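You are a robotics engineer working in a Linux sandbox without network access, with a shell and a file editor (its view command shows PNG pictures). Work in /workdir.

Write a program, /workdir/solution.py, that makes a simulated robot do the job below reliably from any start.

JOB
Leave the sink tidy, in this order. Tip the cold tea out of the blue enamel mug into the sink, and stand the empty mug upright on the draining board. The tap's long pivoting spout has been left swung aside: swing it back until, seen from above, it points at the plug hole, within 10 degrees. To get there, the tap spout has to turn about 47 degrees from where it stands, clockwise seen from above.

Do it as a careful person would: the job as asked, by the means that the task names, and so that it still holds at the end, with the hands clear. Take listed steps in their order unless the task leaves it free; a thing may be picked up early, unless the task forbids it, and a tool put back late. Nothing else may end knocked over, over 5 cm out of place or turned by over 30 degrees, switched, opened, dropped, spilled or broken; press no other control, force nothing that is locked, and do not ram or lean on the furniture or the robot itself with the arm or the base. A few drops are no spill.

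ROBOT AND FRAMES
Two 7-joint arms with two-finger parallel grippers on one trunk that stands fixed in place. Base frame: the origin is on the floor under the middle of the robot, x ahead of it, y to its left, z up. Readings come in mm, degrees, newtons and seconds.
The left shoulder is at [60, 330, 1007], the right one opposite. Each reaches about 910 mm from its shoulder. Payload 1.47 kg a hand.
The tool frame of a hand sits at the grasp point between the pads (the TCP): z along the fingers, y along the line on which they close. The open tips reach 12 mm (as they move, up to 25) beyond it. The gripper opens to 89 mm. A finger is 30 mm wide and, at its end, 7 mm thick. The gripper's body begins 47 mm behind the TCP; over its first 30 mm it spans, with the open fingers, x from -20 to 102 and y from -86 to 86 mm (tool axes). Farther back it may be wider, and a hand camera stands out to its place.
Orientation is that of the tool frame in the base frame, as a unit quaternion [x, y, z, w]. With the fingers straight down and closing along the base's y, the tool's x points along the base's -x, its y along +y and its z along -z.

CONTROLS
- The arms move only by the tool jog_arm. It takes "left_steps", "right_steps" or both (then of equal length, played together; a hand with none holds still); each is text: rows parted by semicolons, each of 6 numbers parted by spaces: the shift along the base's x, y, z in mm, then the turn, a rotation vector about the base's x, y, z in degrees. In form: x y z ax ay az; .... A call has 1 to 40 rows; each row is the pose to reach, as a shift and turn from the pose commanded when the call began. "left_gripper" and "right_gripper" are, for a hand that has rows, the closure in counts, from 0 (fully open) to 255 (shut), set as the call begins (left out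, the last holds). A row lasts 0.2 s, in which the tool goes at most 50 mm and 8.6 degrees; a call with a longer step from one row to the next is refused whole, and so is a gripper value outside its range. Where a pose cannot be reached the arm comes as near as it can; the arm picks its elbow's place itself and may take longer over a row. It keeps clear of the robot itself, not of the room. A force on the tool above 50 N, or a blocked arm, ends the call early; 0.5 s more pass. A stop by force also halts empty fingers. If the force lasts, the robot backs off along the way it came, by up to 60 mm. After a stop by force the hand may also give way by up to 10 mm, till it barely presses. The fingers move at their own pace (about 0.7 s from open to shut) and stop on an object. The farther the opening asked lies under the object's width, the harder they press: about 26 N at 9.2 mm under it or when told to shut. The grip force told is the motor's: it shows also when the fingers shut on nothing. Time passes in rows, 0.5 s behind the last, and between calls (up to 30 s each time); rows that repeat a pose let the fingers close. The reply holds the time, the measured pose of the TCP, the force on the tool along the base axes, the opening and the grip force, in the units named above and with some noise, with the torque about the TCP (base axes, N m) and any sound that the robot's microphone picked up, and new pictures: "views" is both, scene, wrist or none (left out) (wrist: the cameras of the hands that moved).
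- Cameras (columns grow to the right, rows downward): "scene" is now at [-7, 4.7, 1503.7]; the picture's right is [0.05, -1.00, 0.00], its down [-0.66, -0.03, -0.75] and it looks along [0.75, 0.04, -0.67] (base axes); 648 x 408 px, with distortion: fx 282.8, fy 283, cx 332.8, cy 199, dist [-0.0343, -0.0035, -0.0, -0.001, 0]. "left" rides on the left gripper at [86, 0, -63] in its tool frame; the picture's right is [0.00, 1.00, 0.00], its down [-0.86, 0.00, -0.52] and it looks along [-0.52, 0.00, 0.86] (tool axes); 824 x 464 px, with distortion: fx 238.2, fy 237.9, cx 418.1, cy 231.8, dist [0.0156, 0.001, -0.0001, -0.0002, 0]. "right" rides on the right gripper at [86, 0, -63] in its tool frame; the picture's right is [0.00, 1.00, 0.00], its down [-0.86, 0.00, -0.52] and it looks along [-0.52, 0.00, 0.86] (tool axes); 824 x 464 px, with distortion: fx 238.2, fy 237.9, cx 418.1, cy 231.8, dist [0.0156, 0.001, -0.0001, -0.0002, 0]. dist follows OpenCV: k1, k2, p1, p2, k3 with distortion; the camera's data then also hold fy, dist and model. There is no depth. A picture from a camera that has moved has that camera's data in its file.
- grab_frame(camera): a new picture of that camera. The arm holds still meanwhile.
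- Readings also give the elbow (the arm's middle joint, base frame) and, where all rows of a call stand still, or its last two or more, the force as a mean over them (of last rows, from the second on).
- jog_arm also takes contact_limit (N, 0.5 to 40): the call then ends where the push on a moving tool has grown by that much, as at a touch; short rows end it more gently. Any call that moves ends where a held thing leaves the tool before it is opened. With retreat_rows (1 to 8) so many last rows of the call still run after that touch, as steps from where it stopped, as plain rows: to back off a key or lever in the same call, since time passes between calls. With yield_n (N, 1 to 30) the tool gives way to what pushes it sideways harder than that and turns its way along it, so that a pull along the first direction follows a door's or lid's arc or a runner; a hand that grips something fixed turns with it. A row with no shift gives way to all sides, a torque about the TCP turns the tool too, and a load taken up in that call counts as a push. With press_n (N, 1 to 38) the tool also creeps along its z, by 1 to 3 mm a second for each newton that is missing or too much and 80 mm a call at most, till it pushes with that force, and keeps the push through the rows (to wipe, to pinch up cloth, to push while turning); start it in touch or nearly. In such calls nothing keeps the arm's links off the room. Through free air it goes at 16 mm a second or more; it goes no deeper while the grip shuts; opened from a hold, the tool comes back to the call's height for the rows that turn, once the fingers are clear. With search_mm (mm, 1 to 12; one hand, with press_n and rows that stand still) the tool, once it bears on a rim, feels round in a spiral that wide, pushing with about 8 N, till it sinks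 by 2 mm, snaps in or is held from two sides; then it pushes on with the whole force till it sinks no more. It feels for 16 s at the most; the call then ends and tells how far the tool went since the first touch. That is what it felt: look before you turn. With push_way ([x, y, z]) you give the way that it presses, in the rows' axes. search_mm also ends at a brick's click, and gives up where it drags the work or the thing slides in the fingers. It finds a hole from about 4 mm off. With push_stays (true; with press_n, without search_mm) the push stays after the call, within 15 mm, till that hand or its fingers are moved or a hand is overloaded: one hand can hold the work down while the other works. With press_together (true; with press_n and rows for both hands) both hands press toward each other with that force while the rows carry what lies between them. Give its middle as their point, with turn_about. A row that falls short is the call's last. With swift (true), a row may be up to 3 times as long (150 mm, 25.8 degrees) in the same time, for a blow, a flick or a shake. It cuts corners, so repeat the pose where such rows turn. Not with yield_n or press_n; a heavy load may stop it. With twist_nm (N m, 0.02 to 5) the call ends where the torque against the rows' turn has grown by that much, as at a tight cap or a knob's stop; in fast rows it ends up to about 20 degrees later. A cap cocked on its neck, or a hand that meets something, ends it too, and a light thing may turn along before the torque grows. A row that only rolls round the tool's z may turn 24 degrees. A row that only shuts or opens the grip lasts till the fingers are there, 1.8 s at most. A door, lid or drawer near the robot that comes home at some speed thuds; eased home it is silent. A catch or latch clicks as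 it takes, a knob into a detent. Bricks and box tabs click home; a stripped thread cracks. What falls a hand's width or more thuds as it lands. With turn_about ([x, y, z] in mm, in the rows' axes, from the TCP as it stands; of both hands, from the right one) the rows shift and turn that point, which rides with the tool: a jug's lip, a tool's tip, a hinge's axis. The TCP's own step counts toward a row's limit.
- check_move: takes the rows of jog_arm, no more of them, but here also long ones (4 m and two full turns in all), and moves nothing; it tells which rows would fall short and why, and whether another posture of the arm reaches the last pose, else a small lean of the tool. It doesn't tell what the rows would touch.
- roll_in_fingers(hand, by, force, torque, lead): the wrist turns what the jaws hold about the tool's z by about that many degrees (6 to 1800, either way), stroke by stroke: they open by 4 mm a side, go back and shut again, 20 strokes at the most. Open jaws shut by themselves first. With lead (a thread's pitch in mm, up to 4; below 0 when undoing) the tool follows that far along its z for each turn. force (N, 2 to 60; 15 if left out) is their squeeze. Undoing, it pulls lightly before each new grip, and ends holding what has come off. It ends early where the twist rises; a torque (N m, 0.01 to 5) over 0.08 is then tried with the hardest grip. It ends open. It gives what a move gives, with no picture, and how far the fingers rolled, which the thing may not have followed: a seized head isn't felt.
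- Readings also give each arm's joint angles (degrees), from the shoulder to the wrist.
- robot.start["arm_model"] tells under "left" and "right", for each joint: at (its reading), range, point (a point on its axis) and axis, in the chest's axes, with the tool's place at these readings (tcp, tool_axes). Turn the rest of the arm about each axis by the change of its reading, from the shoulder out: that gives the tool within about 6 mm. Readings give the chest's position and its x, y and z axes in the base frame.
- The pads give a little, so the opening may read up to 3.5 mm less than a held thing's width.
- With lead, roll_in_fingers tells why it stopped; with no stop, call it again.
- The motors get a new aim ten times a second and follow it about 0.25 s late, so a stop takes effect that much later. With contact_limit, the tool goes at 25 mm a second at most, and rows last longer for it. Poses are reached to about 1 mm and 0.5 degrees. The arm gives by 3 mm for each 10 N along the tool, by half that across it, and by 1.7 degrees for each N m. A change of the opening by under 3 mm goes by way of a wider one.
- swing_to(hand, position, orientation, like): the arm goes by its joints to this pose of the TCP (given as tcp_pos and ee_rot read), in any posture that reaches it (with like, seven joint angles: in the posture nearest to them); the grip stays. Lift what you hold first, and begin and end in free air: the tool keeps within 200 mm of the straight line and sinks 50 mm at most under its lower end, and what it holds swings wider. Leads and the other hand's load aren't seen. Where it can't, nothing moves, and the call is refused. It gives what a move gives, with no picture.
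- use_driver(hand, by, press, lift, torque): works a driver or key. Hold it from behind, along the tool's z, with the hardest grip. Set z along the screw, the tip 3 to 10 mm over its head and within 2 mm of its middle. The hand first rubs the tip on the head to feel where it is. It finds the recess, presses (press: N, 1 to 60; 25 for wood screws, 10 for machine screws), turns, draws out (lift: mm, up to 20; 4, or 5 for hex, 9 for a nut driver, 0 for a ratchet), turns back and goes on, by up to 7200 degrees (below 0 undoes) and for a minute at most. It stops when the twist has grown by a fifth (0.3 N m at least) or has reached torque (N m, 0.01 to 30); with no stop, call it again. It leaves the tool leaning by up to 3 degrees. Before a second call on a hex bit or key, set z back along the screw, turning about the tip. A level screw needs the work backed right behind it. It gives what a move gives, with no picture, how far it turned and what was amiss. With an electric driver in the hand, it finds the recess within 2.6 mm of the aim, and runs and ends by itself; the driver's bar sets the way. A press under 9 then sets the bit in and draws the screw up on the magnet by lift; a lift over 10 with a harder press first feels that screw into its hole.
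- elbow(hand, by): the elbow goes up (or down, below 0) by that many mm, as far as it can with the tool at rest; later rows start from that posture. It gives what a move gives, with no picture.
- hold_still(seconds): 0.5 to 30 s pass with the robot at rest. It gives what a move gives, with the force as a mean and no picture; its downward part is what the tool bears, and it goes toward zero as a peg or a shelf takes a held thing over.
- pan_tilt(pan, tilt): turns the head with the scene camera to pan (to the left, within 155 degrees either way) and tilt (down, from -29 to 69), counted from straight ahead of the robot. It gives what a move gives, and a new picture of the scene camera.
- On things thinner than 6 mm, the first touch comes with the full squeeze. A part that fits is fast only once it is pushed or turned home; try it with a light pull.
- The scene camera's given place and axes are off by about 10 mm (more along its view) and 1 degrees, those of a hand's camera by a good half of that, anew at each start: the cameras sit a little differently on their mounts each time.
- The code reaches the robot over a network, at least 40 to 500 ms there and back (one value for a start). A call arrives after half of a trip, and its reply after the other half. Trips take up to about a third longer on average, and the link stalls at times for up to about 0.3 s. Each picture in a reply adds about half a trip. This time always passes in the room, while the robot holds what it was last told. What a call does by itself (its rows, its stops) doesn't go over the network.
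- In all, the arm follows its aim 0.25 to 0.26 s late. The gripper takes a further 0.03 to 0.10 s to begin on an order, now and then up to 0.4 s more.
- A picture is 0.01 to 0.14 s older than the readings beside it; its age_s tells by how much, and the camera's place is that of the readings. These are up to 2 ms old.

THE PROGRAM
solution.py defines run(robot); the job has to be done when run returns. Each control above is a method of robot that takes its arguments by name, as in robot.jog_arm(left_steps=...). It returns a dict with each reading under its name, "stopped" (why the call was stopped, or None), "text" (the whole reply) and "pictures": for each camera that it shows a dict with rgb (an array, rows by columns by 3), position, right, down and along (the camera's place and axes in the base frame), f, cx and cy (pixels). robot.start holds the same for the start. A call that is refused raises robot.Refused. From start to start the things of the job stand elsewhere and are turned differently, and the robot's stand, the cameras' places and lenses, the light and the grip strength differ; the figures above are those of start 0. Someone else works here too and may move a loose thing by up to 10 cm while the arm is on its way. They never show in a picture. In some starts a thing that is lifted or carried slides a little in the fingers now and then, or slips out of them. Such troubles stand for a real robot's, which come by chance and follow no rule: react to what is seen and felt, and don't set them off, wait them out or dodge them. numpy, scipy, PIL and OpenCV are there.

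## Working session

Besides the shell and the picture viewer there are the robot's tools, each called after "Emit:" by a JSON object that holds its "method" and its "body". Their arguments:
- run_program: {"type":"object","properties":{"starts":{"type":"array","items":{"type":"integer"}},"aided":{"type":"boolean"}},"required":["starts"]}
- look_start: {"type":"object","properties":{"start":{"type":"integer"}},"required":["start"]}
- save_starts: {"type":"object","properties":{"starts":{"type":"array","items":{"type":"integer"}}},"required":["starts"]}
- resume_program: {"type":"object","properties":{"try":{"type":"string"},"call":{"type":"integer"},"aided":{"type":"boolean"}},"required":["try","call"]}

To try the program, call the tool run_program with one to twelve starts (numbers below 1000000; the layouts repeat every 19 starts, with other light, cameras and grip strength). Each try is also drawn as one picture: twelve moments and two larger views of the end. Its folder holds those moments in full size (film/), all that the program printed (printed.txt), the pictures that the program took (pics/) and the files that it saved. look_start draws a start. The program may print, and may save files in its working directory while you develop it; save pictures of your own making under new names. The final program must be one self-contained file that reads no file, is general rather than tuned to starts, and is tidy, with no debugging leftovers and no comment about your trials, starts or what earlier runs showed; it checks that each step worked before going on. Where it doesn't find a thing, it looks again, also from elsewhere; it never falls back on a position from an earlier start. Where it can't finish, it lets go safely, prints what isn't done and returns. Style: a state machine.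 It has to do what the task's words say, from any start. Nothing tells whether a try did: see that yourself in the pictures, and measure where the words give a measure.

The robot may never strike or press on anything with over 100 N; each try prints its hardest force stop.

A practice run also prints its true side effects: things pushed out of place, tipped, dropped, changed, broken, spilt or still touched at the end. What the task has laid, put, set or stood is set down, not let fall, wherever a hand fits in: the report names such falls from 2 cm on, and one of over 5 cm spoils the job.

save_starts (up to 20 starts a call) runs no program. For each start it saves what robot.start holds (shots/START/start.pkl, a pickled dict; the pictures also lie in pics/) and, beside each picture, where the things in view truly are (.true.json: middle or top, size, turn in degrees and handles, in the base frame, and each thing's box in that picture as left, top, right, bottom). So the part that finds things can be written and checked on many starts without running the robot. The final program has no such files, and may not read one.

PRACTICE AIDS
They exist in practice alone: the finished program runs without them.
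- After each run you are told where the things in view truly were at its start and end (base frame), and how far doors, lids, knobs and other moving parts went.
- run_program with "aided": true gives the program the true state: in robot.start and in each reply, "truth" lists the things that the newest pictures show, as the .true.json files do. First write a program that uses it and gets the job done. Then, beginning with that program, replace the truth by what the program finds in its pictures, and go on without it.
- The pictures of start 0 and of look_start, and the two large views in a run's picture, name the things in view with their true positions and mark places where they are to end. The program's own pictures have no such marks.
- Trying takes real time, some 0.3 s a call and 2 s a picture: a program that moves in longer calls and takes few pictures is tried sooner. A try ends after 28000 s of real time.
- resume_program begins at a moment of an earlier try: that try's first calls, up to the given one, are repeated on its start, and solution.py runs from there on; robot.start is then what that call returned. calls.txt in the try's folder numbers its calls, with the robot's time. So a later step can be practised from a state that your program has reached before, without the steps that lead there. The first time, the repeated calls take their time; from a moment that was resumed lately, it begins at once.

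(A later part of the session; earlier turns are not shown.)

Emit:
{"method": "run_program", "body": {"starts": [0], "aided": true}}

```text
start 0: the program ran to its end; ended at 125 s after 70 calls; force stops 0; side effects: none; picture: runs/005_start0/film.png
truly, at the start (base frame, mm): enamel mug middle [737.0, 24.0, 680.0], turned -168.0 degrees; steel sink middle [647.0, 25.0, 762.0], turned -90.0 degrees; draining board top [575.0, -305.0, 794.0], turned -90.0 degrees; tap spout middle [745.0, 42.0, 961.0], turned to 40.0 degrees (shut 0.0, open 40.0)
truly, at the end (base frame, mm): enamel mug middle [570.0, -304.0, 834.0], turned 164.0 degrees; steel sink middle [647.0, 25.0, 762.0], turned -90.0 degrees; draining board top [575.0, -305.0, 794.0], turned -90.0 degrees; tap spout middle [757.0, 108.0, 961.0], turned to -6.1 degrees (shut 0.0, open 40.0)
truly, parts that move: tap spout turns from 0 (shut) to 40 (open) degrees: 40 at the start, -6.1 to 40 on the way, -6.1 at the end; tap lever turns from 0 (shut) to 80 (open) degrees: -0 at the start, -0 to -0 on the way, -0 at the end; sink drawer slides from 0 (shut) to 330 (open) mm: 0 at the start, 0 to 0 on the way, 0 at the end; hand gel pump slides from 0 (shut) to 12 (open) mm: -0 at the start, -0 to -0 on the way, -0 at the end; foam soap pump slides from 0 (shut) to 14 (open) mm: -0 at the start, -0 to -0 on the way, -0 at the end
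 33.4, 966.4] [26.5, 31.0, 4.3, 85.0, -37.6, 43.1, 65.8] F [0.2, -0.3, 1.0] [-0.02, -0.01, 0.0] w 54.6 0.1 None []
106.1 grip [705.2, 33.4, 966.4] [26.5, 31.0, 4.3, 85.0, -37.6, 43.1, 65.8] F [0.16, 0.32, -0.36] [-0.01, 0.04, -0.02] w 17.2 0.0 None []
   look  {'name': 'enamel mug', 'centre': [570.0, -304.0, 834.0], 'size': [118.0, 86.0, 80.0], 'yaw': 164.0, 'tilt': 0, 'foot_top_z': [794.0, 874.0], 'handles': [[515.0, -288.0, 845.0]]} 40.0
108.4 move [702.3, 58.3, 966.8] [19.4, 25.8, 7.3, 94.8, -36.1, 32.1, 52.7] F [-0.2, -0.5, -0.1] [-0.03, 0.0, -0.02] w 17.6 0.0 None []
   look  {'name': 'enamel mug', 'centre': [570.0, -304.0, 834.0], 'size': [118.0, 86.0, 80.0], 'yaw': 164.0, 'tilt': 0, 'foot_top_z': [794.0, 874.0], 'handles': [[515.0, -288.0, 845.0]]} 29.0
110.9 move [704.5, 83.7, 966.6] [8.7, 23.6, 14.3, 100.4, -28.2, 24.2, 32.1] F [0.0, -0.1, -0.1] [-0.03, 0.0, -0.03] w 17.2 0.2 None []
   look  {'name': 'enamel mug', 'centre': [570.0, -304.0, 834.0], 'size': [118.0, 86.0, 80.0], 'yaw': 164.0, 'tilt': 0, 'foot_top_z': [794.0, 874.0], 'handles': [[515.0, -288.0, 845.0]]} 17.2
113.2 move [712.4, 107.9, 967.7] [-4.1, 24.7, 25.0, 101.3, -17.8, 22.4, 8.3] F [-0.3, -0.2, 0.4] [-0.02, 0.01, -0.03] w 17.2 0.1 None []
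   look  {'name': 'enamel mug', 'centre': [570.0, -304.0, 834.0], 'size': [118.0, 86.0, 80.0], 'yaw': 164.0, 'tilt': 0, 'foot_top_z': [794.0, 874.0], 'handles': [[515.0, -288.0, 845.0]]} 5.7
115.5 move [724.6, 130.4, 966.4] [-17.2, 28.9, 36.9, 99.5, -10.0, 23.7, -14.4] F [-0.2, 0.2, 0.0] [0.0, -0.03, -0.03] w 17.6 0.3 None []
   look  {'name': 'enamel mug', 'centre': [570.0, -304.0, 834.0], 'size': [118.0, 86.0, 80.0], 'yaw': 164.0, 'tilt': 0, 'foot_top_z': [794.0, 874.0], 'handles': [[515.0, -288.0, 845.0]]} -6.1
117.0 grip [724.5, 130.5, 966.2] [-17.2, 28.9, 36.9, 99.5, -10.0, 23.6, -14.4] F [-0.2, 0.06, 0.23] [-0.01, 0.03, 0.01] w 54.3 0.1 None []
119.3 move [723.3, 129.6, 1036.0] [-18.4, 24.6, 39.2, 93.7, -6.9, 33.2, -15.2] F [-1.0, -0.1, -0.1] [0.04, 0.0, -0.01] w 54.3 0.0 None []
   look  {'name': 'enamel mug', 'centre': [570.0, -304.0, 834.0], 'size': [118.0, 86.0, 80.0], 'yaw': 164.0, 'tilt': 0, 'foot_top_z': [794.0, 874.0], 'handles': [[515.0, -288.0, 845.0]]} -6.1
123.0 move [449.9, 300.2, 1141.7] [-33.6, -40.7, 17.4, 132.1, 41.7, 68.1, -60.9] F [-0.5, 0.0, -0.5] [0.0, 0.01, 0.03] w 54.3 0.0 None []
125.2 park [369.5, 460.4, 1160.0] [9.6, -45.6, -20.7, 126.0, -15.5, 77.4, 3.1] F [0.8, 0.5, 0.6] [-0.02, -0.05, -0.02] w 54.3 0.0 None []
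```

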